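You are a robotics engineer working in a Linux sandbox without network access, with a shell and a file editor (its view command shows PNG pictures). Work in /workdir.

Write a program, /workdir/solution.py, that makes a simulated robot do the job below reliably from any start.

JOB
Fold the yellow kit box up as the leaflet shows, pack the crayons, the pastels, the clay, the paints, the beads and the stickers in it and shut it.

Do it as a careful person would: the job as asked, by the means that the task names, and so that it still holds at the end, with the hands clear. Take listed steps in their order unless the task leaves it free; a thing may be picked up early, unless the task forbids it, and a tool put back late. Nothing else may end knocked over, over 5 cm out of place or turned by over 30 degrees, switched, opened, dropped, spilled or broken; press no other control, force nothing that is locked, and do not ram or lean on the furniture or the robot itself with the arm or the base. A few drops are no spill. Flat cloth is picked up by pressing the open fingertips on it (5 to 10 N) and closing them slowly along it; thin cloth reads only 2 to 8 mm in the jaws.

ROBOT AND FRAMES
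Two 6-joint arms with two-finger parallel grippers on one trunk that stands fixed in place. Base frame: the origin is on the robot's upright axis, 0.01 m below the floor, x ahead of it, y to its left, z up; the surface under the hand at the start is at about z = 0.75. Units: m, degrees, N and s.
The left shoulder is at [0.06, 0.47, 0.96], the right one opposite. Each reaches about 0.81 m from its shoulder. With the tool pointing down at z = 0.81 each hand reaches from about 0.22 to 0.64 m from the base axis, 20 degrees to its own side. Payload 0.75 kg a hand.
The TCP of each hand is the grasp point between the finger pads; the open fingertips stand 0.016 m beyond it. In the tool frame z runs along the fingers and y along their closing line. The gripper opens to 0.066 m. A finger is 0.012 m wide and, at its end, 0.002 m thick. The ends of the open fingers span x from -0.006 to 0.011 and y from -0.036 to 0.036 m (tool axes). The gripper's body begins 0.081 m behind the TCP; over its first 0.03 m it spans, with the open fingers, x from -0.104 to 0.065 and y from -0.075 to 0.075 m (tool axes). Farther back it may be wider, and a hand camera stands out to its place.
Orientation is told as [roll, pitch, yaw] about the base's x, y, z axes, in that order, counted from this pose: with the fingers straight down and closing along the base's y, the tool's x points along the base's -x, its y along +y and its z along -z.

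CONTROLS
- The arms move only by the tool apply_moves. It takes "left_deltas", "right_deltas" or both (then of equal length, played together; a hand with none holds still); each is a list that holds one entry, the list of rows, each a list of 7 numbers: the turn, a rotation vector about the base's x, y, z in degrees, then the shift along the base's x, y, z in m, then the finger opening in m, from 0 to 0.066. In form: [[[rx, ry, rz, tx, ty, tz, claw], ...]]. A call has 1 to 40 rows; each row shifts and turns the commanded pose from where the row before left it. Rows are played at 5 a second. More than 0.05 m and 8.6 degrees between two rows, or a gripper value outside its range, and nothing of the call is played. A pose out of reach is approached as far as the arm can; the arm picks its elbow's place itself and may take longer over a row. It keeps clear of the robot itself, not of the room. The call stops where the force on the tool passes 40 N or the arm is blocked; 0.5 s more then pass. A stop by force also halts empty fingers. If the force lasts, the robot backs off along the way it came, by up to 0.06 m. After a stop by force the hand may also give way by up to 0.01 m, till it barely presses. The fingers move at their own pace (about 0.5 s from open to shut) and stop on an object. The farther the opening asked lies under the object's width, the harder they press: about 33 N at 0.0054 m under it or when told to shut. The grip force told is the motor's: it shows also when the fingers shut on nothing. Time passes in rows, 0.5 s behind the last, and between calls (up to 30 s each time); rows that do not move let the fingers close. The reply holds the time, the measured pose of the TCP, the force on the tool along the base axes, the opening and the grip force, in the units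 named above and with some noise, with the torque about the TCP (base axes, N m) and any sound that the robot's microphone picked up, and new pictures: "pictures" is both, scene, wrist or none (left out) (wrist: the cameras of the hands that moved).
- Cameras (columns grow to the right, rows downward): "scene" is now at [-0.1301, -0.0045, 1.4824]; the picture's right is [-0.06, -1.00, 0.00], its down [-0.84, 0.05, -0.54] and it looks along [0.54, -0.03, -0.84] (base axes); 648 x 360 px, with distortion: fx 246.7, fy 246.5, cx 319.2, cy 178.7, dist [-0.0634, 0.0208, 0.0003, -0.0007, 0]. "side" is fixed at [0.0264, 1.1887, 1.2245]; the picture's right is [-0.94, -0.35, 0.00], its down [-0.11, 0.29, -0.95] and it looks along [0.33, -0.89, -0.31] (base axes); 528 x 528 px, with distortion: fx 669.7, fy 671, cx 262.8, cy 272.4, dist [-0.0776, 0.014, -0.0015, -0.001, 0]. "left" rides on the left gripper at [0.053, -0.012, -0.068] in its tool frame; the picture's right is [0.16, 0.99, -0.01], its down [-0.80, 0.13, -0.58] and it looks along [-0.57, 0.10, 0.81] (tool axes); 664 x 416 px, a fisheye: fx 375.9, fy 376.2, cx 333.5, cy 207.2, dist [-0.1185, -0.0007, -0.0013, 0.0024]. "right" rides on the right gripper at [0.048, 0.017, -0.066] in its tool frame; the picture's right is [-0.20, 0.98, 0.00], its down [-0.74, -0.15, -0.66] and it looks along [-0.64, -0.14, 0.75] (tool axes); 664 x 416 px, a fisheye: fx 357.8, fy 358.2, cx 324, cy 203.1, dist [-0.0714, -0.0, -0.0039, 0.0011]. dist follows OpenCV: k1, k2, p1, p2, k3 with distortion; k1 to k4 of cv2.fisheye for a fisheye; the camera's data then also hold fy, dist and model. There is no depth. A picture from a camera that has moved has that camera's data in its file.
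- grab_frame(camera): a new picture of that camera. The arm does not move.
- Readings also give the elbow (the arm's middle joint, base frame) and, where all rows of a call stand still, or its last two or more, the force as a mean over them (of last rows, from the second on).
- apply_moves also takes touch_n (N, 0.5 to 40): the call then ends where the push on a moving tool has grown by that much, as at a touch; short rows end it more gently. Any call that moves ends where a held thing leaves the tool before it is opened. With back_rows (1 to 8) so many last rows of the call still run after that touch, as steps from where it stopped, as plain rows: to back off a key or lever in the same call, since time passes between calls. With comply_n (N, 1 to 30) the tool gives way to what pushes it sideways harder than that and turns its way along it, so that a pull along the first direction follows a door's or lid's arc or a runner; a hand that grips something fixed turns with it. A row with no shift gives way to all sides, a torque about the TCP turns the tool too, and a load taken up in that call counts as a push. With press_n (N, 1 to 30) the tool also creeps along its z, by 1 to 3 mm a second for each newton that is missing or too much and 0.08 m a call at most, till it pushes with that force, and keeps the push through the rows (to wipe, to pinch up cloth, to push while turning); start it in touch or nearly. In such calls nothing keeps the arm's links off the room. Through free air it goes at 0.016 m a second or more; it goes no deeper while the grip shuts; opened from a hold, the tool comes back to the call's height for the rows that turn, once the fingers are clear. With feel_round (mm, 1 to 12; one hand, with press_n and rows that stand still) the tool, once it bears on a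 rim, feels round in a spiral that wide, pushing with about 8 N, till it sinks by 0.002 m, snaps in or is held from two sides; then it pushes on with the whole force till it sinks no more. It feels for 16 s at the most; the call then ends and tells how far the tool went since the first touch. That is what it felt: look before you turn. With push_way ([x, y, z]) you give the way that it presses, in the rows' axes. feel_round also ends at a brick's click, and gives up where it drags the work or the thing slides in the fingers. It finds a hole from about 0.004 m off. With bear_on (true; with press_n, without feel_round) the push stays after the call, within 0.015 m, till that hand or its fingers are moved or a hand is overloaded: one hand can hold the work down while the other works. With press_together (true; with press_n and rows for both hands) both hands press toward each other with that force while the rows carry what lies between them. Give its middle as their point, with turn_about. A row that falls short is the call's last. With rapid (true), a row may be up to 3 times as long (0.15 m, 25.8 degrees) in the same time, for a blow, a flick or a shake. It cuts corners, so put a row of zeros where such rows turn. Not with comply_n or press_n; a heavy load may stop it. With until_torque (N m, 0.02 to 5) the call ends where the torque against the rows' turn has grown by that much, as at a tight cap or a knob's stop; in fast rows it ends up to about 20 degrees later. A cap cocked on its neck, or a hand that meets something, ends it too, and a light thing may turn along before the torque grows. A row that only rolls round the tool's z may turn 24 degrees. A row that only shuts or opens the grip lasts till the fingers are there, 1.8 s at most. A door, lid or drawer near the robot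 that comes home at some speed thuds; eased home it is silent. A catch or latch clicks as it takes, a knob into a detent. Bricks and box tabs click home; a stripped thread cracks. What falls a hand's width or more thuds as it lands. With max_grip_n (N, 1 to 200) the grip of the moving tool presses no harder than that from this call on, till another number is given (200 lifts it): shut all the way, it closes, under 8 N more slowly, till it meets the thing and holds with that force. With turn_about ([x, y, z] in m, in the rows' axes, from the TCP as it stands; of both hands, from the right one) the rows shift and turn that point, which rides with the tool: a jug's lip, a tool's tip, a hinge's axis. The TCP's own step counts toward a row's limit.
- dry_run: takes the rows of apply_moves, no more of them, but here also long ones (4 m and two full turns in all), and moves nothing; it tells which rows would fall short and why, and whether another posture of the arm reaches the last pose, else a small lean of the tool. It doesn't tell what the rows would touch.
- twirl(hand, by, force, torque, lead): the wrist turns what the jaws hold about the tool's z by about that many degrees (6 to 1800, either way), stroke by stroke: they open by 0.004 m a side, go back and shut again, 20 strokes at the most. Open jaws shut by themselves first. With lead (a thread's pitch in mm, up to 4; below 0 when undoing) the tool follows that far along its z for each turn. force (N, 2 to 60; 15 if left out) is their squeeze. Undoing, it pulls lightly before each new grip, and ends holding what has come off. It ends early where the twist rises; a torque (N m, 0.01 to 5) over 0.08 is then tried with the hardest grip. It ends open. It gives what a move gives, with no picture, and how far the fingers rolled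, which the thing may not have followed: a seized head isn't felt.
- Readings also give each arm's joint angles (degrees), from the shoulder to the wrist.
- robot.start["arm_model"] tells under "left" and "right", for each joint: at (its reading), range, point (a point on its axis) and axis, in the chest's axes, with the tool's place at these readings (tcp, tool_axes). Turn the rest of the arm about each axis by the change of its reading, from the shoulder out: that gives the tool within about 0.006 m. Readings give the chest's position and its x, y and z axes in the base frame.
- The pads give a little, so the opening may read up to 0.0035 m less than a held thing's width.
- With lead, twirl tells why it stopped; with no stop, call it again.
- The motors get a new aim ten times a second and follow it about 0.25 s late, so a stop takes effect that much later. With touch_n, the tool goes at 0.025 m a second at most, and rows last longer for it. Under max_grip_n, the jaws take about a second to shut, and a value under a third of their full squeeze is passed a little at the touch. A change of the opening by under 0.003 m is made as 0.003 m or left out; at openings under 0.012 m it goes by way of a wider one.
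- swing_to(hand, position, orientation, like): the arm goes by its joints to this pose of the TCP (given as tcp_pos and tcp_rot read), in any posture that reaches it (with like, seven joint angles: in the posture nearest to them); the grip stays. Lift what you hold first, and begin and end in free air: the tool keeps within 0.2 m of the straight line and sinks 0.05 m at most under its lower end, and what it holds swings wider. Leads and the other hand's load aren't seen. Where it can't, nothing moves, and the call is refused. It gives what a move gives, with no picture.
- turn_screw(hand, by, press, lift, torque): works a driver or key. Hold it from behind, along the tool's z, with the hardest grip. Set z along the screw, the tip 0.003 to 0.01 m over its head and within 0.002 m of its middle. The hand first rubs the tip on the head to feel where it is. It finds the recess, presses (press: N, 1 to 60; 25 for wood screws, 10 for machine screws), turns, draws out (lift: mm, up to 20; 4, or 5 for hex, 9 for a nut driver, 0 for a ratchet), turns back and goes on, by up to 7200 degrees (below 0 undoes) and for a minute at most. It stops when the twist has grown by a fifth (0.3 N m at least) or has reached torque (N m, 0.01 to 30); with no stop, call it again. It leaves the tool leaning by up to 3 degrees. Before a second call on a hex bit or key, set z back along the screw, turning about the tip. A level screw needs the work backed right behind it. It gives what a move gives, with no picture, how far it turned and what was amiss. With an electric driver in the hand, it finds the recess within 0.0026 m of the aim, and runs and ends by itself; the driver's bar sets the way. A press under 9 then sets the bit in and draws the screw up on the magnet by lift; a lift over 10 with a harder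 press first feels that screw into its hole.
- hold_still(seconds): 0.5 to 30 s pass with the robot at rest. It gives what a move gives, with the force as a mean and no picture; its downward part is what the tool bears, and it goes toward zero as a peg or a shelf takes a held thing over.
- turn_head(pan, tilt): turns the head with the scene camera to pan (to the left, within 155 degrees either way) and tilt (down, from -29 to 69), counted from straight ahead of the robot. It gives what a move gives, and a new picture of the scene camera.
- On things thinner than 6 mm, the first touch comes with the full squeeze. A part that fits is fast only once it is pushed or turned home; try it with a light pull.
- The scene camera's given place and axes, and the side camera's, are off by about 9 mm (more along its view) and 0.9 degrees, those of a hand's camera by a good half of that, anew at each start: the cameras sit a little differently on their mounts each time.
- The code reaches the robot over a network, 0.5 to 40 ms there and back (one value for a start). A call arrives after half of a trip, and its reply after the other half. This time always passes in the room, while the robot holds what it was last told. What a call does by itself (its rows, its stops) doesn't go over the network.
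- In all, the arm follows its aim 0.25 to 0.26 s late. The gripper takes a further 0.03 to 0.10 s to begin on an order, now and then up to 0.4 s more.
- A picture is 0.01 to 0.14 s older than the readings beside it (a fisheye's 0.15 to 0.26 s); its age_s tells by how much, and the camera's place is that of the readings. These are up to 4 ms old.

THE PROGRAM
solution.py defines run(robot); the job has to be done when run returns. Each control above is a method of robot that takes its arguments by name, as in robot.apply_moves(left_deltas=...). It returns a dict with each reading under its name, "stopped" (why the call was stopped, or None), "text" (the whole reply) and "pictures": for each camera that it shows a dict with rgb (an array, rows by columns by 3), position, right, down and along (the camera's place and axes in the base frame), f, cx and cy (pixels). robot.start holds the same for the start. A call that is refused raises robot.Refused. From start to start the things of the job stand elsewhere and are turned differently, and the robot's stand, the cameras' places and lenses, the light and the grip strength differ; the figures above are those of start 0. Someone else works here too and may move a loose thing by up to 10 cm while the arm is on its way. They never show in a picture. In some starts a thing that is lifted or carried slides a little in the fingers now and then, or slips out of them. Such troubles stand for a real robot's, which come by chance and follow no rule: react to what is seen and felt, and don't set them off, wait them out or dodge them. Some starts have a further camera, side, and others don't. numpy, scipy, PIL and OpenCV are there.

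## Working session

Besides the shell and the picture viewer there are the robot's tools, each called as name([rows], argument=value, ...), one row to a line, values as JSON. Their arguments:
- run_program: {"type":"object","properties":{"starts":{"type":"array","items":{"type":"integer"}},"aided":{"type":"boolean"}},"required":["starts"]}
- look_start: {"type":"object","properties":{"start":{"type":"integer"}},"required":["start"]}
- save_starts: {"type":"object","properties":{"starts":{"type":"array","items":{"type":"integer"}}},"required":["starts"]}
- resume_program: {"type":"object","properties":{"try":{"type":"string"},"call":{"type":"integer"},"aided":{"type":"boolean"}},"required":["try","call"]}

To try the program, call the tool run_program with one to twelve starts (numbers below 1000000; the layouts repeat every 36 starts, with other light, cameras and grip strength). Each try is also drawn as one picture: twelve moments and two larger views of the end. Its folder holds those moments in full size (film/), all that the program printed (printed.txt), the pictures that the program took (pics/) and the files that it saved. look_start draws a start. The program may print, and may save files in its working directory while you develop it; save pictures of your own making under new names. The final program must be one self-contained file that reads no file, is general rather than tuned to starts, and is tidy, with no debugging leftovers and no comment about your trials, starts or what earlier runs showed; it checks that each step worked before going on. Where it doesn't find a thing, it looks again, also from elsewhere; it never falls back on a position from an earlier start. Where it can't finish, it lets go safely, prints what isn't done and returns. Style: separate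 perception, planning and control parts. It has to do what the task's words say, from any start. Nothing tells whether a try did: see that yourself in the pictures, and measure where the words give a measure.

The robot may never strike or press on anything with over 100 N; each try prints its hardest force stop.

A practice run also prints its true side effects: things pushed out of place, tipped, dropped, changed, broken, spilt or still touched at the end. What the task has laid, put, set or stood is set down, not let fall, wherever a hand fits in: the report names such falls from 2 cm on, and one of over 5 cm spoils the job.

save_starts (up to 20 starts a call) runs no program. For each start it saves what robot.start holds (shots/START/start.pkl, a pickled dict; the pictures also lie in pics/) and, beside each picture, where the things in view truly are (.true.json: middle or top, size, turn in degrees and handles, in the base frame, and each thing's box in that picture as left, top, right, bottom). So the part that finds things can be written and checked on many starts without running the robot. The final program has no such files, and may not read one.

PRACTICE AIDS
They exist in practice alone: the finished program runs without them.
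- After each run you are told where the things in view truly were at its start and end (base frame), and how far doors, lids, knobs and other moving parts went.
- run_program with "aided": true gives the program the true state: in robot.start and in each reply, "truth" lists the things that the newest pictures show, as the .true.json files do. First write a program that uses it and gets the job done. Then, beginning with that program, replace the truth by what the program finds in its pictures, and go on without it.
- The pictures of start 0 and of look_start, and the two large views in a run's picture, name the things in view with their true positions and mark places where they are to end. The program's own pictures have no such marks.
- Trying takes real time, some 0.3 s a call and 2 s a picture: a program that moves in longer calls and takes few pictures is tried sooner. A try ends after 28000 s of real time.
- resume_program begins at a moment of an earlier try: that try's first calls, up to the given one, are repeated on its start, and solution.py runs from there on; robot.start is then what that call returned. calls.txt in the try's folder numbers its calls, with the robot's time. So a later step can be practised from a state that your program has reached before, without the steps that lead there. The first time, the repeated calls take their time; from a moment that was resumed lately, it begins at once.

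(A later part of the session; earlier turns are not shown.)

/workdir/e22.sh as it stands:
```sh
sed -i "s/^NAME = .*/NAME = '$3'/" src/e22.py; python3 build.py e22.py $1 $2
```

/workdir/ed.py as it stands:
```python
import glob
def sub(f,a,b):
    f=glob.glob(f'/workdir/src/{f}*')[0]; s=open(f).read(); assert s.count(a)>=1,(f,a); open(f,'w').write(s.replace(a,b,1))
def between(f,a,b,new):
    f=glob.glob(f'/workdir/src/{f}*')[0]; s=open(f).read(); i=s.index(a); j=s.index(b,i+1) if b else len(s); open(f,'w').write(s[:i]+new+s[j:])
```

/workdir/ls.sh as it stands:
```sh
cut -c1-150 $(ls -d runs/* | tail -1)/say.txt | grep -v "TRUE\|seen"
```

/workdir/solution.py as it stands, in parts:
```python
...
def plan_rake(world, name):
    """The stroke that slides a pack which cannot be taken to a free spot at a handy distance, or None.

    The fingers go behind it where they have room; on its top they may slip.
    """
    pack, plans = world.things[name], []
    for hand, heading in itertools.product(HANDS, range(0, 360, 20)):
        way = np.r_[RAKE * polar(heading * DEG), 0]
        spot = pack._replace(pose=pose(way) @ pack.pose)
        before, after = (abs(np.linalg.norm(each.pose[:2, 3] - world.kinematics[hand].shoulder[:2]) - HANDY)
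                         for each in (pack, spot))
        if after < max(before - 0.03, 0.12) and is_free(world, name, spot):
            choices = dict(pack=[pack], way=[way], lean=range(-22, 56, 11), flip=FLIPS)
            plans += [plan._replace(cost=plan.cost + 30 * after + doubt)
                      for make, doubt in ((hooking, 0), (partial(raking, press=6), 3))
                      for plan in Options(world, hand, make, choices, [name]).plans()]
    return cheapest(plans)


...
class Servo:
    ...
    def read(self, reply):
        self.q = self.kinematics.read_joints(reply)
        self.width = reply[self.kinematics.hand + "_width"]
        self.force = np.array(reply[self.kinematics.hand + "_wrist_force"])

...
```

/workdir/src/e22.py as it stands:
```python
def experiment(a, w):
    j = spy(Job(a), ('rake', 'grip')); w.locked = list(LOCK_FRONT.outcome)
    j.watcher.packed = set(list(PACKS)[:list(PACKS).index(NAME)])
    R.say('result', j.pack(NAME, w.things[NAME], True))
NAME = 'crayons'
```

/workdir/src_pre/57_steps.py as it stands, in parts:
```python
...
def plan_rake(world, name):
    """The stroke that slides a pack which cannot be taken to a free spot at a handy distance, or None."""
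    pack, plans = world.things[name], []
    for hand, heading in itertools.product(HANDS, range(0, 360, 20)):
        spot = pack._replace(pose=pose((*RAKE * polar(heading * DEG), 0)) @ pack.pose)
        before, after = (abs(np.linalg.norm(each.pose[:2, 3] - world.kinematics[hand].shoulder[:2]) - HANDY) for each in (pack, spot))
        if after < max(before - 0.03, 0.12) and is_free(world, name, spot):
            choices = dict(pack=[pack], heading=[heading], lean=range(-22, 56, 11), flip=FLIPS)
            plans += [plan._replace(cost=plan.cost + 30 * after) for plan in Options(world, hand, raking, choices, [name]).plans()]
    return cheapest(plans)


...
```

resume_program(try="079_start176", call=492, aided=true)

```text
start 176: the program ran to its end; ended at 1228 s after 35 calls; force stops 0; side effects: none; picture: runs/090_start176/film.png
truly, at the start (base frame, m): yellow kit box middle [0.478, 0.03, 0.732], turned 177.0 degrees; crayons middle [0.35, 0.398, 0.74], turned 39.0 degrees; yellow kit box inside top [0.478, 0.028, 0.734], turned 177.0 degrees; pastels middle [0.494, -0.466, 0.74], turned 153.0 degrees; clay middle [0.713, 0.405, 0.741], turned 106.0 degrees; paints middle [0.497, -0.379, 0.74], turned -147.0 degrees; beads middle [0.528, 0.394, 0.741], turned -86.0 degrees; stickers middle [0.371, -0.44, 0.739], turned 82.0 degrees; yellow kit box right front ear middle [0.363, 0.154, 0.732], turned to -0.0 degrees (shut 90.0, open 0.0); yellow kit box inner wall middle [0.488, 0.203, 0.732], turned to 0.0 degrees (shut 90.0, open 0.0); yellow kit box wall top middle [0.486, 0.175, 0.732], turned to -0.0 degrees (shut 90.0, open 0.0); yellow kit box front wall middle [0.485, 0.146, 0.732], turned to -0.0 degrees (shut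 90.0, open 0.0); yellow kit box right side middle [0.356, 0.037, 0.732], turned to 0.0 degrees (shut 90.0, open 0.0); yellow kit box right lid wing middle [0.353, -0.195, 0.732], turned to 0.0 degrees (shut 90.0, open 0.0); yellow kit box right back ear middle [0.35, -0.079, 0.732], turned to 0.0 degrees (shut 90.0, open 0.0); yellow kit box left front ear middle [0.606, 0.14, 0.732], turned to -0.0 degrees (shut 90.0, open 0.0)
truly, at the end (base frame, m): yellow kit box middle [0.372, 0.03, 0.732], turned -169.0 degrees; crayons middle [0.415, 0.069, 0.743], turned 102.0 degrees; yellow kit box inside top [0.373, 0.028, 0.734], turned -169.0 degrees; pastels middle [0.332, -0.023, 0.743], turned -79.0 degrees; clay middle [0.359, 0.059, 0.744], turned -78.0 degrees; paints middle [0.497, -0.379, 0.74], turned -147.0 degrees; beads middle [0.528, 0.394, 0.741], turned -86.0 degrees; stickers middle [0.371, -0.44, 0.739], turned 82.0 degrees; yellow kit box wall top middle [0.355, 0.116, 0.783], turned to 81.2 degrees (shut 90.0, open 0.0); yellow kit box inner wall middle [0.356, 0.113, 0.759], turned to 97.9 degrees (shut 90.0, open 0.0); yellow kit box front wall middle [0.354, 0.12, 0.758], turned to 89.5 degrees (shut 90.0, open 0.0); yellow kit box left front ear middle [0.421, 0.13, 0.758], turned to 89.6 degrees (shut 90.0, open 0.0); yellow kit box right front ear middle [0.288, 0.103, 0.758], turned to 89.6 degrees (shut 90.0, open 0.0); yellow kit box left side middle [0.468, 0.049, 0.758], turned to 88.7 degrees (shut 90.0, open 0.0); yellow kit box right side middle [0.277, 0.01, 0.758], turned to 88.7 degrees (shut 90.0, open 0.0); yellow kit box left back ear middle [0.458, -0.044, 0.758], turned to 88.7 degrees (shut 90.0, open 0.0)
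truly, parts that move: yellow kit box right front ear turns from 90 (shut) to 0 (open) degrees: -0 at the start, -18.1 to 139.7 on the way, 89.6 at the end; yellow kit box inner wall turns from 90 (shut) to 0 (open) degrees: 0 at the start, 0 to 109.7 on the way, 97.9 at the end; yellow kit box wall top turns from 90 (shut) to 0 (open) degrees: -0 at the start, -0 to 98.3 on the way, 81.2 at the end; yellow kit box front wall turns from 90 (shut) to 0 (open) degrees: -0 at the start, -0 to 92.1 on the way, 89.5 at the end; yellow kit box right side turns from 90 (shut) to 0 (open) degrees: 0 at the start, 0 to 142.7 on the way, 88.7 at the end; yellow kit box right lid wing turns from 90 (shut) to 0 (open) degrees: 0 at the start, 0 to 172 on the way, 101.8 at the end; yellow kit box right back ear turns from 90 (shut) to 0 (open) degrees: 0 at the start, -18.1 to 154 on the way, 90.7 at the end; yellow kit box left front ear turns from 90 (shut) to 0 (open) degrees: -0 at the start, -27.9 to 138 on the way, 89.6 at the end
```

```bash
cd /workdir && sh ls.sh; sh e22.sh 077_start130 643 beads
```

```text
[494] plan hooking l 6.68 [array([-85., -31.,   0.]), 44, -1]
[496] hop! -0.6
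[497] rake l at [-353.3 -290.3    8.3] miss [-0.6 -3.6  0.5] push [ 1.2 -0.1  0.1] F [-12   4  -6] w 20
[504] pack clay err [ 2.1 -3.5  2.6] turn 2 w 35 in box [-317.4 -286.5    7.9]
[504] plan handling l 0.43 [12, 1]
[506] hop! -0.3
[511] hop@ 1.9
[512] grip l at [-320.5 -282.2    5.9] miss [-1.8  0.4  1.9] push [ 1.  -0.4 -0.6] F [-8  2  1] w 35
[527] pack clay err [-0.5  1.1  2.6] turn -0 w 35 in box [ 10.5 -30.9  10.8]
[527] result True
resume 077_start130 call 643
```

resume_program(try="077_start130", call=643, aided=true)

```text
start 130: the simulator could not run this start; take another
```

```bash
cd /workdir && sh ls.sh; sh e22.sh 079_start146 403 crayons
```

```text
resume 079_start146 call 403cut: runs/091_start130/say.txt: No such file or directory
```

resume_program(try="079_start146", call=403, aided=true)

```text
start 146: the program ran to its end; ended at 1043 s after 38 calls; force stops 0; side effects: none; picture: runs/092_start146/film.png
truly, at the start (base frame, m): yellow kit box middle [0.41, 0.113, 0.738], turned -176.0 degrees; crayons middle [0.263, 0.439, 0.745], turned -94.0 degrees; yellow kit box inside top [0.41, 0.112, 0.739], turned -176.0 degrees; pastels middle [0.6, -0.34, 0.746], turned 26.0 degrees; clay middle [0.386, -0.341, 0.747], turned -25.0 degrees; paints middle [0.466, -0.4, 0.746], turned 159.0 degrees; beads middle [0.695, 0.271, 0.748], turned 13.0 degrees; stickers middle [0.306, 0.334, 0.744], turned 11.0 degrees; yellow kit box front wall middle [0.401, 0.23, 0.738], turned to -0.0 degrees (shut 90.0, open 0.0); yellow kit box wall top middle [0.399, 0.258, 0.738], turned to -0.0 degrees (shut 90.0, open 0.0); yellow kit box right front ear middle [0.28, 0.221, 0.738], turned to -0.0 degrees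 (shut 90.0, open 0.0); yellow kit box inner wall middle [0.397, 0.286, 0.738], turned to 0.0 degrees (shut 90.0, open 0.0); yellow kit box right side middle [0.288, 0.104, 0.738], turned to 0.0 degrees (shut 90.0, open 0.0); yellow kit box right lid wing middle [0.316, -0.126, 0.738], turned to 0.0 degrees (shut 90.0, open 0.0); yellow kit box left front ear middle [0.522, 0.239, 0.738], turned to -0.0 degrees (shut 90.0, open 0.0); yellow kit box lid middle [0.427, -0.114, 0.738], turned to 0.0 degrees (shut 90.0, open 0.0)
truly, at the end (base frame, m): yellow kit box middle [0.358, 0.032, 0.738], turned -176.0 degrees; crayons middle [0.401, 0.065, 0.748], turned 96.0 degrees; yellow kit box inside top [0.358, 0.031, 0.739], turned -176.0 degrees; pastels middle [0.6, -0.34, 0.746], turned 26.0 degrees; clay middle [0.386, -0.341, 0.747], turned -25.0 degrees; paints middle [0.466, -0.4, 0.746], turned 159.0 degrees; beads middle [0.695, 0.271, 0.748], turned 13.0 degrees; stickers middle [0.306, 0.334, 0.744], turned 11.0 degrees; yellow kit box wall top middle [0.351, 0.121, 0.789], turned to 81.4 degrees (shut 90.0, open 0.0); yellow kit box left side middle [0.455, 0.04, 0.763], turned to 88.7 degrees (shut 90.0, open 0.0); yellow kit box left front ear middle [0.419, 0.126, 0.764], turned to 89.6 degrees (shut 90.0, open 0.0); yellow kit box inner wall middle [0.352, 0.117, 0.764], turned to 97.6 degrees (shut 90.0, open 0.0); yellow kit box front wall middle [0.351, 0.124, 0.763], turned to 89.5 degrees (shut 90.0, open 0.0); yellow kit box left back ear middle [0.434, -0.052, 0.764], turned to 86.4 degrees (shut 90.0, open 0.0); yellow kit box right front ear middle [0.284, 0.115, 0.764], turned to 89.6 degrees (shut 90.0, open 0.0); yellow kit box right side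 middle [0.261, 0.025, 0.763], turned to 89.0 degrees (shut 90.0, open 0.0)
truly, parts that move: yellow kit box front wall turns from 90 (shut) to 0 (open) degrees: -0 at the start, -0 to 89.9 on the way, 89.5 at the end; yellow kit box wall top turns from 90 (shut) to 0 (open) degrees: -0 at the start, -0 to 97.2 on the way, 81.4 at the end; yellow kit box right front ear turns from 90 (shut) to 0 (open) degrees: -0 at the start, -27.9 to 139 on the way, 89.6 at the end; yellow kit box inner wall turns from 90 (shut) to 0 (open) degrees: 0 at the start, 0 to 108.9 on the way, 97.6 at the end; yellow kit box right side turns from 90 (shut) to 0 (open) degrees: 0 at the start, 0 to 146.7 on the way, 89 at the end; yellow kit box right lid wing turns from 90 (shut) to 0 (open) degrees: 0 at the start, 0 to 172 on the way, 101.5 at the end; yellow kit box left front ear turns from 90 (shut) to 0 (open) degrees: -0 at the start, -27.9 to 131.5 on the way, 89.6 at the end; yellow kit box lid turns from 90 (shut) to 0 (open) degrees: 0 at the start, 0 to 0.1 on the way, 0 at the end
```

```bash
cd /workdir && sh ls.sh
```

```text
[405] plan hooking l 5.17 [array([90.,  0.,  0.]), 33, 1]
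[407] hop! -1.3
[411] rake l at [   6.1 -407.7    8.2] miss [ 1.5 -0.5  0.8] push [-0.4 -0.1 -1.1] F [7 0 3] w 20
[418] pack crayons err [ 1.6 -2.5  2.4] turn -2 w 46 in box [ -30.8 -404.2    6.6]
[418] plan handling l 0.69 [-12, 1]
[420] hop! -0.7
[425] hop@ -1.2
[426] grip l at [ -32.4 -402.4    0.1] miss [-0.2 -0.8 -0.7] push [0.5 0.4 2.5] F [ 1 -2 -1] w 48
[441] pack crayons err [0.2 0.8 2.4] turn 0 w 47 in box [-49.  -27.1   9.6]
[441] result True
```

```bash
cd /workdir && python3 - <<'E'
from ed import *
sub('57','''    """The stroke that slides a pack which cannot be taken to a free spot at a handy distance, or None."""
''','''    """The stroke that slides a pack which cannot be taken to a free spot at a handy distance, or None.

    The fingers go behind it where they have room; on its top they may slip.
    """
''')
E
python3 build.py; awk 'length>120' solution.py; wc -l solution.py; grep -n "def plan_rake" -A36 solution.py; (python3 mock.py 4 | tail -5 & python3 mock.py 20 | tail -5; wait); rm -rf src_bak_093; cp -r src src_bak_093; cp solution.py sol_093.py
```

```text
2731 solution.py
1878:def plan_rake(world, name):
1879-    """The stroke that slides a pack which cannot be taken to a free spot at a handy distance, or None.
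1880-
1881-    The fingers go behind it where they have room; on its top they may slip.
1882-    """
1883-    pack, plans = world.things[name], []
1884-    for hand, heading in itertools.product(HANDS, range(0, 360, 20)):
1885-        way = np.r_[RAKE * polar(heading * DEG), 0]
1886-        spot = pack._replace(pose=pose(way) @ pack.pose)
1887-        before, after = (abs(np.linalg.norm(each.pose[:2, 3] - world.kinematics[hand].shoulder[:2]) - HANDY)
1888-                         for each in (pack, spot))
1889-        if after < max(before - 0.03, 0.12) and is_free(world, name, spot):
1890-            choices = dict(pack=[pack], way=[way], lean=range(-22, 56, 11), flip=FLIPS)
1891-            plans += [plan._replace(cost=plan.cost + 30 * after + doubt)
1892-                      for make, doubt in ((hooking, 0), (partial(raking, press=6), 3))
1893-                      for plan in Options(world, hand, make, choices, [name]).plans()]
1894-    return cheapest(plans)
1895-
1896-
1897-def plan_tidying(world, name):
1898-    """The stroke that slides a pack to its place in the box if it lies near that and is hardly turned, or None.
1899-
1900-    It presses lightly, or the box would slide along.
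1901-    """
1902-    pack, place = world.things[name], slots(world, name)[0].pose
1903-    way = (place - pack.pose)[:3, 3] * [1, 1, 0]
1904-    if np.linalg.norm(way) > 0.03 or displacement(pack, pose(-way) @ place) > 0.007:
1905-        return None
1906-    choices = dict(pack=[pack], way=[way], press=[3], lean=range(-22, 23, 11), flip=FLIPS)
1907-    return cheapest(plan for hand in HANDS for plan in Options(world, hand, raking, choices, [name]).plans())
1908-
1909-
1910-def pairings(world, steps):
1911-    """The options of the working and of the holding hand for each of some steps of one kind."""
1912-    workers = [(step, Options(world, hand, step.make, step.choices, step.touched))
1913-               for step in steps for hand in step.hands]
1914-    return [(step, working, holds(world, other(working.hand), spot, next(iter(step.outcome), None)))
ok time 1683 calls 696 pics 117 sum 1104282950
ok time 1749 calls 713 pics 121 sum 3576968415
```

```bash
cd /workdir && python3 build.py && cmp solution.py sol_093.py && wc -l solution.py && python3 -c "import ast;ast.parse(open('solution.py').read())"
```

```text
2731 solution.py
```

run_program(starts=[1032,1033,1034,1035,1036,1037,1038,1039,1040,1041,1042,1043])

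```text
start 1032: the program ran to its end; ended at 1554 s after 700 calls; force stops 1, the hardest at 40 N; side effects: none; picture: runs/093_start1032/film.png
truly, at the start (base frame, m): yellow kit box middle [0.428, 0.062, 0.739], turned 136.0 degrees; crayons middle [0.34, -0.35, 0.746], turned -103.0 degrees; yellow kit box inside top [0.427, 0.06, 0.741], turned 136.0 degrees; pastels middle [0.562, -0.487, 0.747], turned 20.0 degrees; clay middle [0.345, 0.297, 0.749], turned -20.0 degrees; paints middle [0.494, -0.18, 0.747], turned -150.0 degrees; beads middle [0.559, 0.342, 0.748], turned -66.0 degrees; stickers middle [0.465, 0.313, 0.746], turned -123.0 degrees; yellow kit box right front ear middle [0.421, 0.231, 0.739], turned to -0.0 degrees (shut 90.0, open 0.0); yellow kit box lid middle [0.27, -0.103, 0.739], turned to -0.0 degrees (shut 90.0, open 0.0); yellow kit box left lid wing middle [0.348, -0.183, 0.739], turned to 0.0 degrees (shut 90.0, open 0.0); yellow kit box back wall middle [0.347, -0.023, 0.739], turned to -0.0 degrees (shut 90.0, open 0.0); yellow kit box left back ear middle [0.435, -0.106, 0.739], turned to 0.0 degrees (shut 90.0, open 0.0); yellow kit box right side middle [0.34, 0.146, 0.739], turned to 0.0 degrees (shut 90.0, open 0.0); yellow kit box front wall middle [0.509, 0.146, 0.739], turned to -0.0 degrees (shut 90.0, open 0.0); yellow kit box lid flap middle [0.196, -0.18, 0.739], turned to 0.0 degrees (shut 90.0, open 0.0)
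truly, at the end (base frame, m): yellow kit box middle [0.391, 0.037, 0.739], turned 166.0 degrees; crayons middle [0.44, 0.049, 0.749], turned -104.0 degrees; yellow kit box inside top [0.391, 0.036, 0.741], turned 166.0 degrees; pastels middle [0.33, 0.01, 0.75], turned 78.0 degrees; clay middle [0.39, 0.072, 0.752], turned 76.0 degrees; paints middle [0.343, 0.078, 0.75], turned -103.0 degrees; beads middle [0.428, -0.023, 0.751], turned -104.0 degrees; stickers middle [0.378, -0.016, 0.749], turned -104.0 degrees; yellow kit box wall top middle [0.412, 0.123, 0.79], turned to 80.8 degrees (shut 90.0, open 0.0); yellow kit box front wall middle [0.413, 0.127, 0.764], turned to 89.5 degrees (shut 90.0, open 0.0); yellow kit box inner wall middle [0.411, 0.12, 0.766], turned to 98.3 degrees (shut 90.0, open 0.0); yellow kit box right front ear middle [0.346, 0.139, 0.765], turned to 89.6 degrees (shut 90.0, open 0.0); yellow kit box left front ear middle [0.477, 0.107, 0.765], turned to 89.6 degrees (shut 90.0, open 0.0); yellow kit box lid flap middle [0.41, 0.115, 0.762], turned to 85.3 degrees (shut 90.0, open 0.0); yellow kit box left back ear middle [0.437, -0.065, 0.764], turned to 89.7 degrees (shut 90.0, open 0.0); yellow kit box lid middle [0.389, 0.03, 0.786], turned to 94.4 degrees (shut 90.0, open 0.0)
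truly, parts that move: yellow kit box right front ear turns from 90 (shut) to 0 (open) degrees: -0 at the start, -50.2 to 139.7 on the way, 89.6 at the end; yellow kit box lid turns from 90 (shut) to 0 (open) degrees: -0 at the start, -1.7 to 94.4 on the way, 94.4 at the end; yellow kit box left lid wing turns from 90 (shut) to 0 (open) degrees: 0 at the start, 0 to 172 on the way, 91.7 at the end; yellow kit box back wall turns from 90 (shut) to 0 (open) degrees: -0 at the start, -0.3 to 90.5 on the way, 87.7 at the end; yellow kit box left back ear turns from 90 (shut) to 0 (open) degrees: 0 at the start, -15.9 to 145.6 on the way, 89.7 at the end; yellow kit box right side turns from 90 (shut) to 0 (open) degrees: 0 at the start, 0 to 152.2 on the way, 89.6 at the end; yellow kit box front wall turns from 90 (shut) to 0 (open) degrees: -0 at the start, -0 to 91.4 on the way, 89.5 at the end; yellow kit box lid flap turns from 90 (shut) to 0 (open) degrees: 0 at the start, 0 to 117.6 on the way, 85.3 at the end

start 1033: the program ran to its end; ended at 1522 s after 683 calls; force stops 0; side effects: none; picture: runs/093_start1033/film.png
truly, at the start (base frame, m): yellow kit box middle [0.452, 0.08, 0.751], turned 155.0 degrees; crayons middle [0.543, -0.365, 0.758], turned -6.0 degrees; yellow kit box inside top [0.452, 0.078, 0.753], turned 155.0 degrees; pastels middle [0.631, -0.272, 0.759], turned 95.0 degrees; clay middle [0.465, -0.451, 0.761], turned 36.0 degrees; paints middle [0.39, 0.479, 0.759], turned -134.0 degrees; beads middle [0.692, 0.36, 0.76], turned 148.0 degrees; stickers middle [0.312, 0.22, 0.757], turned -94.0 degrees; yellow kit box lid middle [0.354, -0.126, 0.751], turned to -0.0 degrees (shut 90.0, open 0.0); yellow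 kit box right lid wing middle [0.252, -0.081, 0.751], turned to 0.0 degrees (shut 90.0, open 0.0); yellow kit box back wall middle [0.402, -0.026, 0.751], turned to -0.0 degrees (shut 90.0, open 0.0); yellow kit box lid flap middle [0.308, -0.223, 0.751], turned to 0.0 degrees (shut 90.0, open 0.0); yellow kit box right back ear middle [0.293, 0.027, 0.751], turned to 0.0 degrees (shut 90.0, open 0.0); yellow kit box left lid wing middle [0.453, -0.177, 0.751], turned to 0.0 degrees (shut 90.0, open 0.0); yellow kit box left back ear middle [0.512, -0.078, 0.751], turned to 0.0 degrees (shut 90.0, open 0.0); yellow kit box right side middle [0.343, 0.132, 0.751], turned to 0.0 degrees (shut 90.0, open 0.0)
truly, at the end (base frame, m): yellow kit box middle [0.399, 0.023, 0.751], turned -177.0 degrees; crayons middle [0.447, 0.049, 0.761], turned 95.0 degrees; yellow kit box inside top [0.399, 0.021, 0.753], turned -177.0 degrees; pastels middle [0.344, -0.023, 0.762], turned -85.0 degrees; clay middle [0.387, 0.052, 0.764], turned -86.0 degrees; paints middle [0.34, 0.058, 0.762], turned 94.0 degrees; beads middle [0.458, -0.023, 0.763], turned 90.0 degrees; stickers middle [0.402, -0.027, 0.76], turned 95.0 degrees; yellow kit box wall top middle [0.394, 0.112, 0.802], turned to 80.8 degrees (shut 90.0, open 0.0); yellow kit box left front ear middle [0.461, 0.115, 0.776], turned to 89.6 degrees (shut 90.0, open 0.0); yellow kit box front wall middle [0.394, 0.115, 0.776], turned to 89.5 degrees (shut 90.0, open 0.0); yellow kit box inner wall middle [0.394, 0.108, 0.778], turned to 98.2 degrees (shut 90.0, open 0.0); yellow kit box lid flap middle [0.395, 0.103, 0.775], turned to 86.2 degrees (shut 90.0, open 0.0); yellow kit box right front ear middle [0.327, 0.108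, 0.776], turned to 89.6 degrees (shut 90.0, open 0.0); yellow kit box back wall middle [0.404, -0.069, 0.776], turned to 88.0 degrees (shut 90.0, open 0.0); yellow kit box left back ear middle [0.472, -0.061, 0.776], turned to 90.2 degrees (shut 90.0, open 0.0)
truly, parts that move: yellow kit box lid turns from 90 (shut) to 0 (open) degrees: -0 at the start, -1.8 to 93.6 on the way, 93.6 at the end; yellow kit box right lid wing turns from 90 (shut) to 0 (open) degrees: 0 at the start, 0 to 172 on the way, 101.3 at the end; yellow kit box back wall turns from 90 (shut) to 0 (open) degrees: -0 at the start, -0.4 to 90.5 on the way, 88 at the end; yellow kit box lid flap turns from 90 (shut) to 0 (open) degrees: 0 at the start, 0 to 107.8 on the way, 86.2 at the end; yellow kit box right back ear turns from 90 (shut) to 0 (open) degrees: 0 at the start, -39.8 to 154.7 on the way, 90.2 at the end; yellow kit box left lid wing turns from 90 (shut) to 0 (open) degrees: 0 at the start, 0 to 172 on the way, 101.3 at the end; yellow kit box left back ear turns from 90 (shut) to 0 (open) degrees: 0 at the start, -29.2 to 153.4 on the way, 90.2 at the end; yellow kit box right side turns from 90 (shut) to 0 (open) degrees: 0 at the start, 0 to 149.6 on the way, 89.5 at the end

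start 1034: the program ran to its end; ended at 844 s after 341 calls; force stops 8, the hardest at 40 N; side effects: none; picture: runs/093_start1034/film.png
truly, at the start (base frame, m): yellow kit box middle [0.411, -0.036, 0.733], turned 161.0 degrees; crayons middle [0.619, 0.227, 0.74], turned 59.0 degrees; yellow kit box inside top [0.41, -0.037, 0.735], turned 161.0 degrees; pastels middle [0.379, 0.246, 0.741], turned -120.0 degrees; clay middle [0.298, -0.476, 0.743], turned 98.0 degrees; paints middle [0.502, 0.336, 0.741], turned -23.0 degrees; beads middle [0.476, -0.544, 0.742], turned 1.0 degrees; stickers middle [0.463, -0.439, 0.739], turned -7.0 degrees; yellow kit box lid middle [0.338, -0.252, 0.733], turned to 0.0 degrees (shut 90.0, open 0.0); yellow kit box back wall middle [0.373, -0.146, 0.733], turned to -0.0 degrees (shut 90.0, open 0.0); yellow kit box left lid wing middle [0.442, -0.291, 0.733], turned to 0.0 degrees (shut 90.0, open 0.0); yellow kit box left back ear middle [0.489, -0.185, 0.733], turned to 0.0 degrees (shut 90.0, open 0.0); yellow kit box right lid wing middle [0.231, -0.219, 0.733], turned to 0.0 degrees (shut 90.0, open 0.0); yellow kit box right back ear middle [0.259, -0.107, 0.733], turned to 0.0 degrees (shut 90.0, open 0.0); yellow kit box lid flap middle [0.303, -0.353, 0.733], turned to 0.0 degrees (shut 90.0, open 0.0); yellow kit box right side middle [0.296, 0.003, 0.733], turned to 0.0 degrees (shut 90.0, open 0.0)
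truly, at the end (base frame, m): yellow kit box middle [0.345, 0.013, 0.733], turned 169.0 degrees; crayons middle [0.619, 0.227, 0.74], turned 59.0 degrees; yellow kit box inside top [0.345, 0.012, 0.735], turned 169.0 degrees; pastels middle [0.379, 0.246, 0.741], turned -120.0 degrees; clay middle [0.298, -0.476, 0.743], turned 98.0 degrees; paints middle [0.502, 0.336, 0.741], turned -23.0 degrees; beads middle [0.476, -0.544, 0.742], turned 1.0 degrees; stickers middle [0.463, -0.439, 0.739], turned -7.0 degrees; yellow kit box left lid wing middle [0.411, -0.235, 0.733], turned to 0.1 degrees (shut 90.0, open 0.0); yellow kit box inner wall middle [0.366, 0.119, 0.809], turned to -0.1 degrees (shut 90.0, open 0.0); yellow kit box wall top middle [0.367, 0.124, 0.782], turned to 38.5 degrees (shut 90.0, open 0.0); yellow kit box lid flap middle [0.282, -0.316, 0.733], turned to 0.0 degrees (shut 90.0, open 0.0); kit box leaflet middle [0.706, -0.179, 0.865], turned -88.0 degrees; yellow kit box left back ear middle [0.431, -0.121, 0.755], turned to -9.0 degrees (shut 90.0, open 0.0); yellow kit box lid middle [0.302, -0.211, 0.733], turned to -0.0 degrees (shut 90.0, open 0.0); yellow kit box left front ear middle [0.439, 0.085, 0.767], turned to 89.3 degrees (shut 90.0, open 0.0)
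truly, parts that move: yellow kit box lid turns from 90 (shut) to 0 (open) degrees: 0 at the start, 0 to 0 on the way, -0 at the end; yellow kit box back wall turns from 90 (shut) to 0 (open) degrees: -0 at the start, -0.1 to 0.7 on the way, 0 at the end; yellow kit box left lid wing turns from 90 (shut) to 0 (open) degrees: 0 at the start, 0 to 0.1 on the way, 0.1 at the end; yellow kit box left back ear turns from 90 (shut) to 0 (open) degrees: 0 at the start, -27.9 to 0 on the way, -9 at the end; yellow kit box right lid wing turns from 90 (shut) to 0 (open) degrees: 0 at the start, 0 to 0 on the way, 0 at the end; yellow kit box right back ear turns from 90 (shut) to 0 (open) degrees: 0 at the start, -40.5 to 0 on the way, -15.6 at the end; yellow kit box lid flap turns from 90 (shut) to 0 (open) degrees: 0 at the start, 0 to 0 on the way, 0 at the end; yellow kit box right side turns from 90 (shut) to 0 (open) degrees: 0 at the start, 0 to 149.8 on the way, 70.2 at the end
Not done: folding it, packing it, shutting it (the front wall does not stay folded).

start 1035: the program ran to its end; ended at 1544 s after 663 calls; force stops 0; side effects: none; picture: runs/093_start1035/film.png
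truly, at the start (base frame, m): yellow kit box middle [0.359, 0.084, 0.736], turned 178.0 degrees; crayons middle [0.415, -0.408, 0.743], turned -104.0 degrees; yellow kit box inside top [0.359, 0.082, 0.737], turned 178.0 degrees; pastels middle [0.693, -0.356, 0.744], turned -139.0 degrees; clay middle [0.639, 0.344, 0.745], turned -41.0 degrees; paints middle [0.245, 0.373, 0.743], turned 178.0 degrees; beads middle [0.541, -0.464, 0.745], turned -156.0 degrees; stickers middle [0.41, 0.37, 0.742], turned -125.0 degrees; yellow kit box lid middle [0.352, -0.145, 0.736], turned to 0.0 degrees (shut 90.0, open 0.0); yellow kit box front wall middle [0.362, 0.2, 0.736], turned to -0.0 degrees (shut 90.0, open 0.0); yellow kit box right lid wing middle [0.241, -0.145, 0.736], turned to 0.0 degrees (shut 90.0, open 0.0); yellow kit box right side middle [0.237, 0.087, 0.736], turned to 0.0 degrees (shut 90.0, open 0.0); yellow kit box wall top middle [0.363, 0.229, 0.736], turned to -0.0 degrees (shut 90.0, open 0.0); yellow kit box back wall middle [0.356, -0.033, 0.736], turned to -0.0 degrees (shut 90.0, open 0.0); yellow kit box right front ear middle [0.241, 0.205, 0.736], turned to -0.0 degrees (shut 90.0, open 0.0); yellow kit box lid flap middle [0.349, -0.252, 0.736], turned to 0.0 degrees (shut 90.0, open 0.0)
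truly, at the end (base frame, m): yellow kit box middle [0.382, -0.011, 0.736], turned -178.0 degrees; crayons middle [0.428, 0.014, 0.746], turned 92.0 degrees; yellow kit box inside top [0.382, -0.012, 0.737], turned -178.0 degrees; pastels middle [0.331, -0.055, 0.747], turned 92.0 degrees; clay middle [0.378, 0.022, 0.748], turned -87.0 degrees; beads middle [0.438, -0.065, 0.748], turned -89.0 degrees; stickers middle [0.383, -0.06, 0.745], turned -90.0 degrees; yellow kit box left back ear middle [0.453, -0.097, 0.761], turned to 89.5 degrees (shut 90.0, open 0.0); yellow kit box wall top middle [0.379, 0.078, 0.786], turned to 83.8 degrees (shut 90.0, open 0.0); yellow kit box back wall middle [0.385, -0.103, 0.761], turned to 87.7 degrees (shut 90.0, open 0.0); yellow kit box left front ear middle [0.446, 0.08, 0.761], turned to 89.6 degrees (shut 90.0, open 0.0); yellow kit box front wall middle [0.379, 0.081, 0.761], turned to 89.5 degrees (shut 90.0, open 0.0); yellow kit box right back ear middle [0.316, -0.101, 0.76], turned to 89.5 degrees (shut 90.0, open 0.0); yellow kit box inner wall middle [0.379, 0.074, 0.762], turned to 95.3 degrees (shut 90.0, open 0.0); yellow kit box lid flap middle [0.379, 0.069, 0.759], turned to 85.5 degrees (shut 90.0, open 0.0)
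truly, parts that move: yellow kit box lid turns from 90 (shut) to 0 (open) degrees: 0 at the start, -1.6 to 94.2 on the way, 94.2 at the end; yellow kit box front wall turns from 90 (shut) to 0 (open) degrees: -0 at the start, -0 to 90.3 on the way, 89.5 at the end; yellow kit box right lid wing turns from 90 (shut) to 0 (open) degrees: 0 at the start, 0 to 172 on the way, 101.2 at the end; yellow kit box right side turns from 90 (shut) to 0 (open) degrees: 0 at the start, 0 to 144.2 on the way, 90.6 at the end; yellow kit box wall top turns from 90 (shut) to 0 (open) degrees: -0 at the start, -0 to 98.4 on the way, 83.8 at the end; yellow kit box back wall turns from 90 (shut) to 0 (open) degrees: -0 at the start, -0.1 to 90.5 on the way, 87.7 at the end; yellow kit box right front ear turns from 90 (shut) to 0 (open) degrees: -0 at the start, -22.2 to 137.9 on the way, 89.6 at the end; yellow kit box lid flap turns from 90 (shut) to 0 (open) degrees: 0 at the start, 0 to 104.8 on the way, 85.5 at the end

start 1036: the program ran to its end; ended at 1728 s after 741 calls; force stops 3, the hardest at 40 N; side effects: none; picture: runs/093_start1036/film.png
truly, at the start (base frame, m): yellow kit box middle [0.427, 0.01, 0.75], turned 157.0 degrees; crayons middle [0.464, 0.424, 0.757], turned -38.0 degrees; yellow kit box inside top [0.427, 0.009, 0.752], turned 157.0 degrees; pastels middle [0.489, -0.404, 0.758], turned -56.0 degrees; clay middle [0.59, -0.393, 0.759], turned -148.0 degrees; paints middle [0.689, 0.339, 0.757], turned -158.0 degrees; beads middle [0.397, -0.473, 0.76], turned 130.0 degrees; stickers middle [0.467, 0.27, 0.756], turned 62.0 degrees; yellow kit box back wall middle [0.381, -0.097, 0.75], turned to -0.0 degrees (shut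 90.0, open 0.0); yellow kit box lid middle [0.337, -0.199, 0.75], turned to 0.0 degrees (shut 90.0, open 0.0); yellow kit box left back ear middle [0.493, -0.144, 0.75], turned to 0.0 degrees (shut 90.0, open 0.0); yellow kit box left lid wing middle [0.438, -0.246, 0.75], turned to 0.0 degrees (shut 90.0, open 0.0); yellow kit box right lid wing middle [0.233, -0.158, 0.75], turned to 0.0 degrees (shut 90.0, open 0.0); yellow kit box right back ear middle [0.27, -0.049, 0.75], turned to 0.0 degrees (shut 90.0, open 0.0); yellow kit box lid flap middle [0.295, -0.298, 0.75], turned to 0.0 degrees (shut 90.0, open 0.0); yellow kit box right side middle [0.316, 0.058, 0.75], turned to 0.0 degrees (shut 90.0, open 0.0)
truly, at the end (base frame, m): yellow kit box middle [0.408, 0.031, 0.75], turned 174.0 degrees; crayons middle [0.459, 0.052, 0.76], turned 83.0 degrees; yellow kit box inside top [0.408, 0.029, 0.752], turned 174.0 degrees; pastels middle [0.349, -0.009, 0.762], turned 86.0 degrees; clay middle [0.401, 0.059, 0.762], turned -94.0 degrees; paints middle [0.355, 0.073, 0.76], turned -93.0 degrees; beads middle [0.457, -0.027, 0.763], turned -96.0 degrees; stickers middle [0.403, -0.02, 0.759], turned 84.0 degrees; yellow kit box wall top middle [0.417, 0.119, 0.801], turned to 82.0 degrees (shut 90.0, open 0.0); yellow kit box front wall middle [0.417, 0.123, 0.775], turned to 89.5 degrees (shut 90.0, open 0.0); yellow kit box inner wall middle [0.417, 0.115, 0.777], turned to 97.1 degrees (shut 90.0, open 0.0); yellow kit box left front ear middle [0.484, 0.112, 0.775], turned to 89.6 degrees (shut 90.0, open 0.0); yellow kit box lid flap middle [0.416, 0.111, 0.773], turned to 85.3 degrees (shut 90.0, open 0.0); yellow kit box right front ear middle [0.35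, 0.126, 0.775], turned to 89.6 degrees (shut 90.0, open 0.0); yellow kit box left back ear middle [0.467, -0.064, 0.775], turned to 89.7 degrees (shut 90.0, open 0.0); yellow kit box back wall middle [0.398, -0.061, 0.775], turned to 87.7 degrees (shut 90.0, open 0.0)
truly, parts that move: yellow kit box back wall turns from 90 (shut) to 0 (open) degrees: -0 at the start, -0.7 to 90.5 on the way, 87.7 at the end; yellow kit box lid turns from 90 (shut) to 0 (open) degrees: 0 at the start, -1.9 to 94.5 on the way, 94.5 at the end; yellow kit box left back ear turns from 90 (shut) to 0 (open) degrees: 0 at the start, -27.9 to 148 on the way, 89.7 at the end; yellow kit box left lid wing turns from 90 (shut) to 0 (open) degrees: 0 at the start, 0 to 172 on the way, 101.3 at the end; yellow kit box right lid wing turns from 90 (shut) to 0 (open) degrees: 0 at the start, 0 to 170.9 on the way, 100.6 at the end; yellow kit box right back ear turns from 90 (shut) to 0 (open) degrees: 0 at the start, -27.9 to 161.2 on the way, 89.6 at the end; yellow kit box lid flap turns from 90 (shut) to 0 (open) degrees: 0 at the start, 0 to 106.9 on the way, 85.3 at the end; yellow kit box right side turns from 90 (shut) to 0 (open) degrees: 0 at the start, 0 to 146.8 on the way, 89.6 at the end

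start 1037: the program ran to its end; ended at 1519 s after 648 calls; force stops 0; side effects: none; picture: runs/093_start1037/film.png
truly, at the start (base frame, m): yellow kit box middle [0.418, -0.062, 0.741], turned -171.0 degrees; crayons middle [0.288, -0.513, 0.748], turned -105.0 degrees; yellow kit box inside top [0.419, -0.064, 0.742], turned -171.0 degrees; pastels middle [0.279, -0.377, 0.749], turned -12.0 degrees; clay middle [0.44, -0.566, 0.751], turned 178.0 degrees; paints middle [0.493, 0.171, 0.748], turned -168.0 degrees; beads middle [0.592, 0.223, 0.75], turned 22.0 degrees; stickers middle [0.342, 0.329, 0.747], turned 62.0 degrees; yellow kit box right back ear middle [0.317, -0.196, 0.741], turned to 0.0 degrees (shut 90.0, open 0.0); yellow kit box right lid wing middle [0.345, -0.309, 0.741], turned to 0.0 degrees (shut 90.0, open 0.0); yellow kit box right front ear middle [0.28, 0.034, 0.741], turned to -0.0 degrees (shut 90.0, open 0.0); yellow kit box back wall middle [0.437, -0.178, 0.741], turned to -0.0 degrees (shut 90.0, open 0.0); yellow kit box lid middle [0.454, -0.288, 0.741], turned to 0.0 degrees (shut 90.0, open 0.0); yellow kit box wall top middle [0.395, 0.081, 0.741], turned to -0.0 degrees (shut 90.0, open 0.0); yellow kit box front wall middle [0.4, 0.053, 0.741], turned to -0.0 degrees (shut 90.0, open 0.0); yellow kit box inner wall middle [0.391, 0.108, 0.741], turned to 0.0 degrees (shut 90.0, open 0.0)
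truly, at the end (base frame, m): yellow kit box middle [0.348, -0.02, 0.741], turned -154.0 degrees; crayons middle [0.378, 0.02, 0.751], turned 116.0 degrees; yellow kit box inside top [0.349, -0.021, 0.742], turned -154.0 degrees; pastels middle [0.323, -0.085, 0.752], turned 114.0 degrees; clay middle [0.33, 0.004, 0.754], turned -64.0 degrees; paints middle [0.279, -0.008, 0.751], turned 116.0 degrees; beads middle [0.419, -0.044, 0.753], turned -65.0 degrees; stickers middle [0.372, -0.066, 0.75], turned 116.0 degrees; kit box leaflet middle [0.715, -0.205, 0.872], turned -92.0 degrees; yellow kit box back wall middle [0.388, -0.103, 0.766], turned to 87.6 degrees (shut 90.0, open 0.0); yellow kit box right back ear middle [0.324, -0.129, 0.766], turned to 89.6 degrees (shut 90.0, open 0.0); yellow kit box left front ear middle [0.371, 0.089, 0.766], turned to 89.6 degrees (shut 90.0, open 0.0); yellow kit box left back ear middle [0.448, -0.07, 0.766], turned to 89.6 degrees (shut 90.0, open 0.0); yellow kit box wall top middle [0.31, 0.06, 0.791], turned to 79.6 degrees (shut 90.0, open 0.0)
truly, parts that move: yellow kit box right back ear turns from 90 (shut) to 0 (open) degrees: 0 at the start, -18.6 to 156.1 on the way, 89.6 at the end; yellow kit box right lid wing turns from 90 (shut) to 0 (open) degrees: 0 at the start, 0 to 172 on the way, 101.2 at the end; yellow kit box right front ear turns from 90 (shut) to 0 (open) degrees: -0 at the start, -18.7 to 142.5 on the way, 89.6 at the end; yellow kit box back wall turns from 90 (shut) to 0 (open) degrees: -0 at the start, -0.2 to 90.5 on the way, 87.6 at the end; yellow kit box lid turns from 90 (shut) to 0 (open) degrees: 0 at the start, -1.6 to 93.6 on the way, 93.6 at the end; yellow kit box wall top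 turns from 90 (shut) to 0 (open) degrees: -0 at the start, -0 to 96.4 on the way, 79.6 at the end; yellow kit box front wall turns from 90 (shut) to 0 (open) degrees: -0 at the start, -0 to 91.6 on the way, 89.5 at the end; yellow kit box inner wall turns from 90 (shut) to 0 (open) degrees: 0 at the start, 0 to 109.4 on the way, 99.5 at the end

start 1038: the program ran to its end; ended at 1665 s after 738 calls; force stops 3, the hardest at 40 N; side effects: none; picture: runs/093_start1038/film.png
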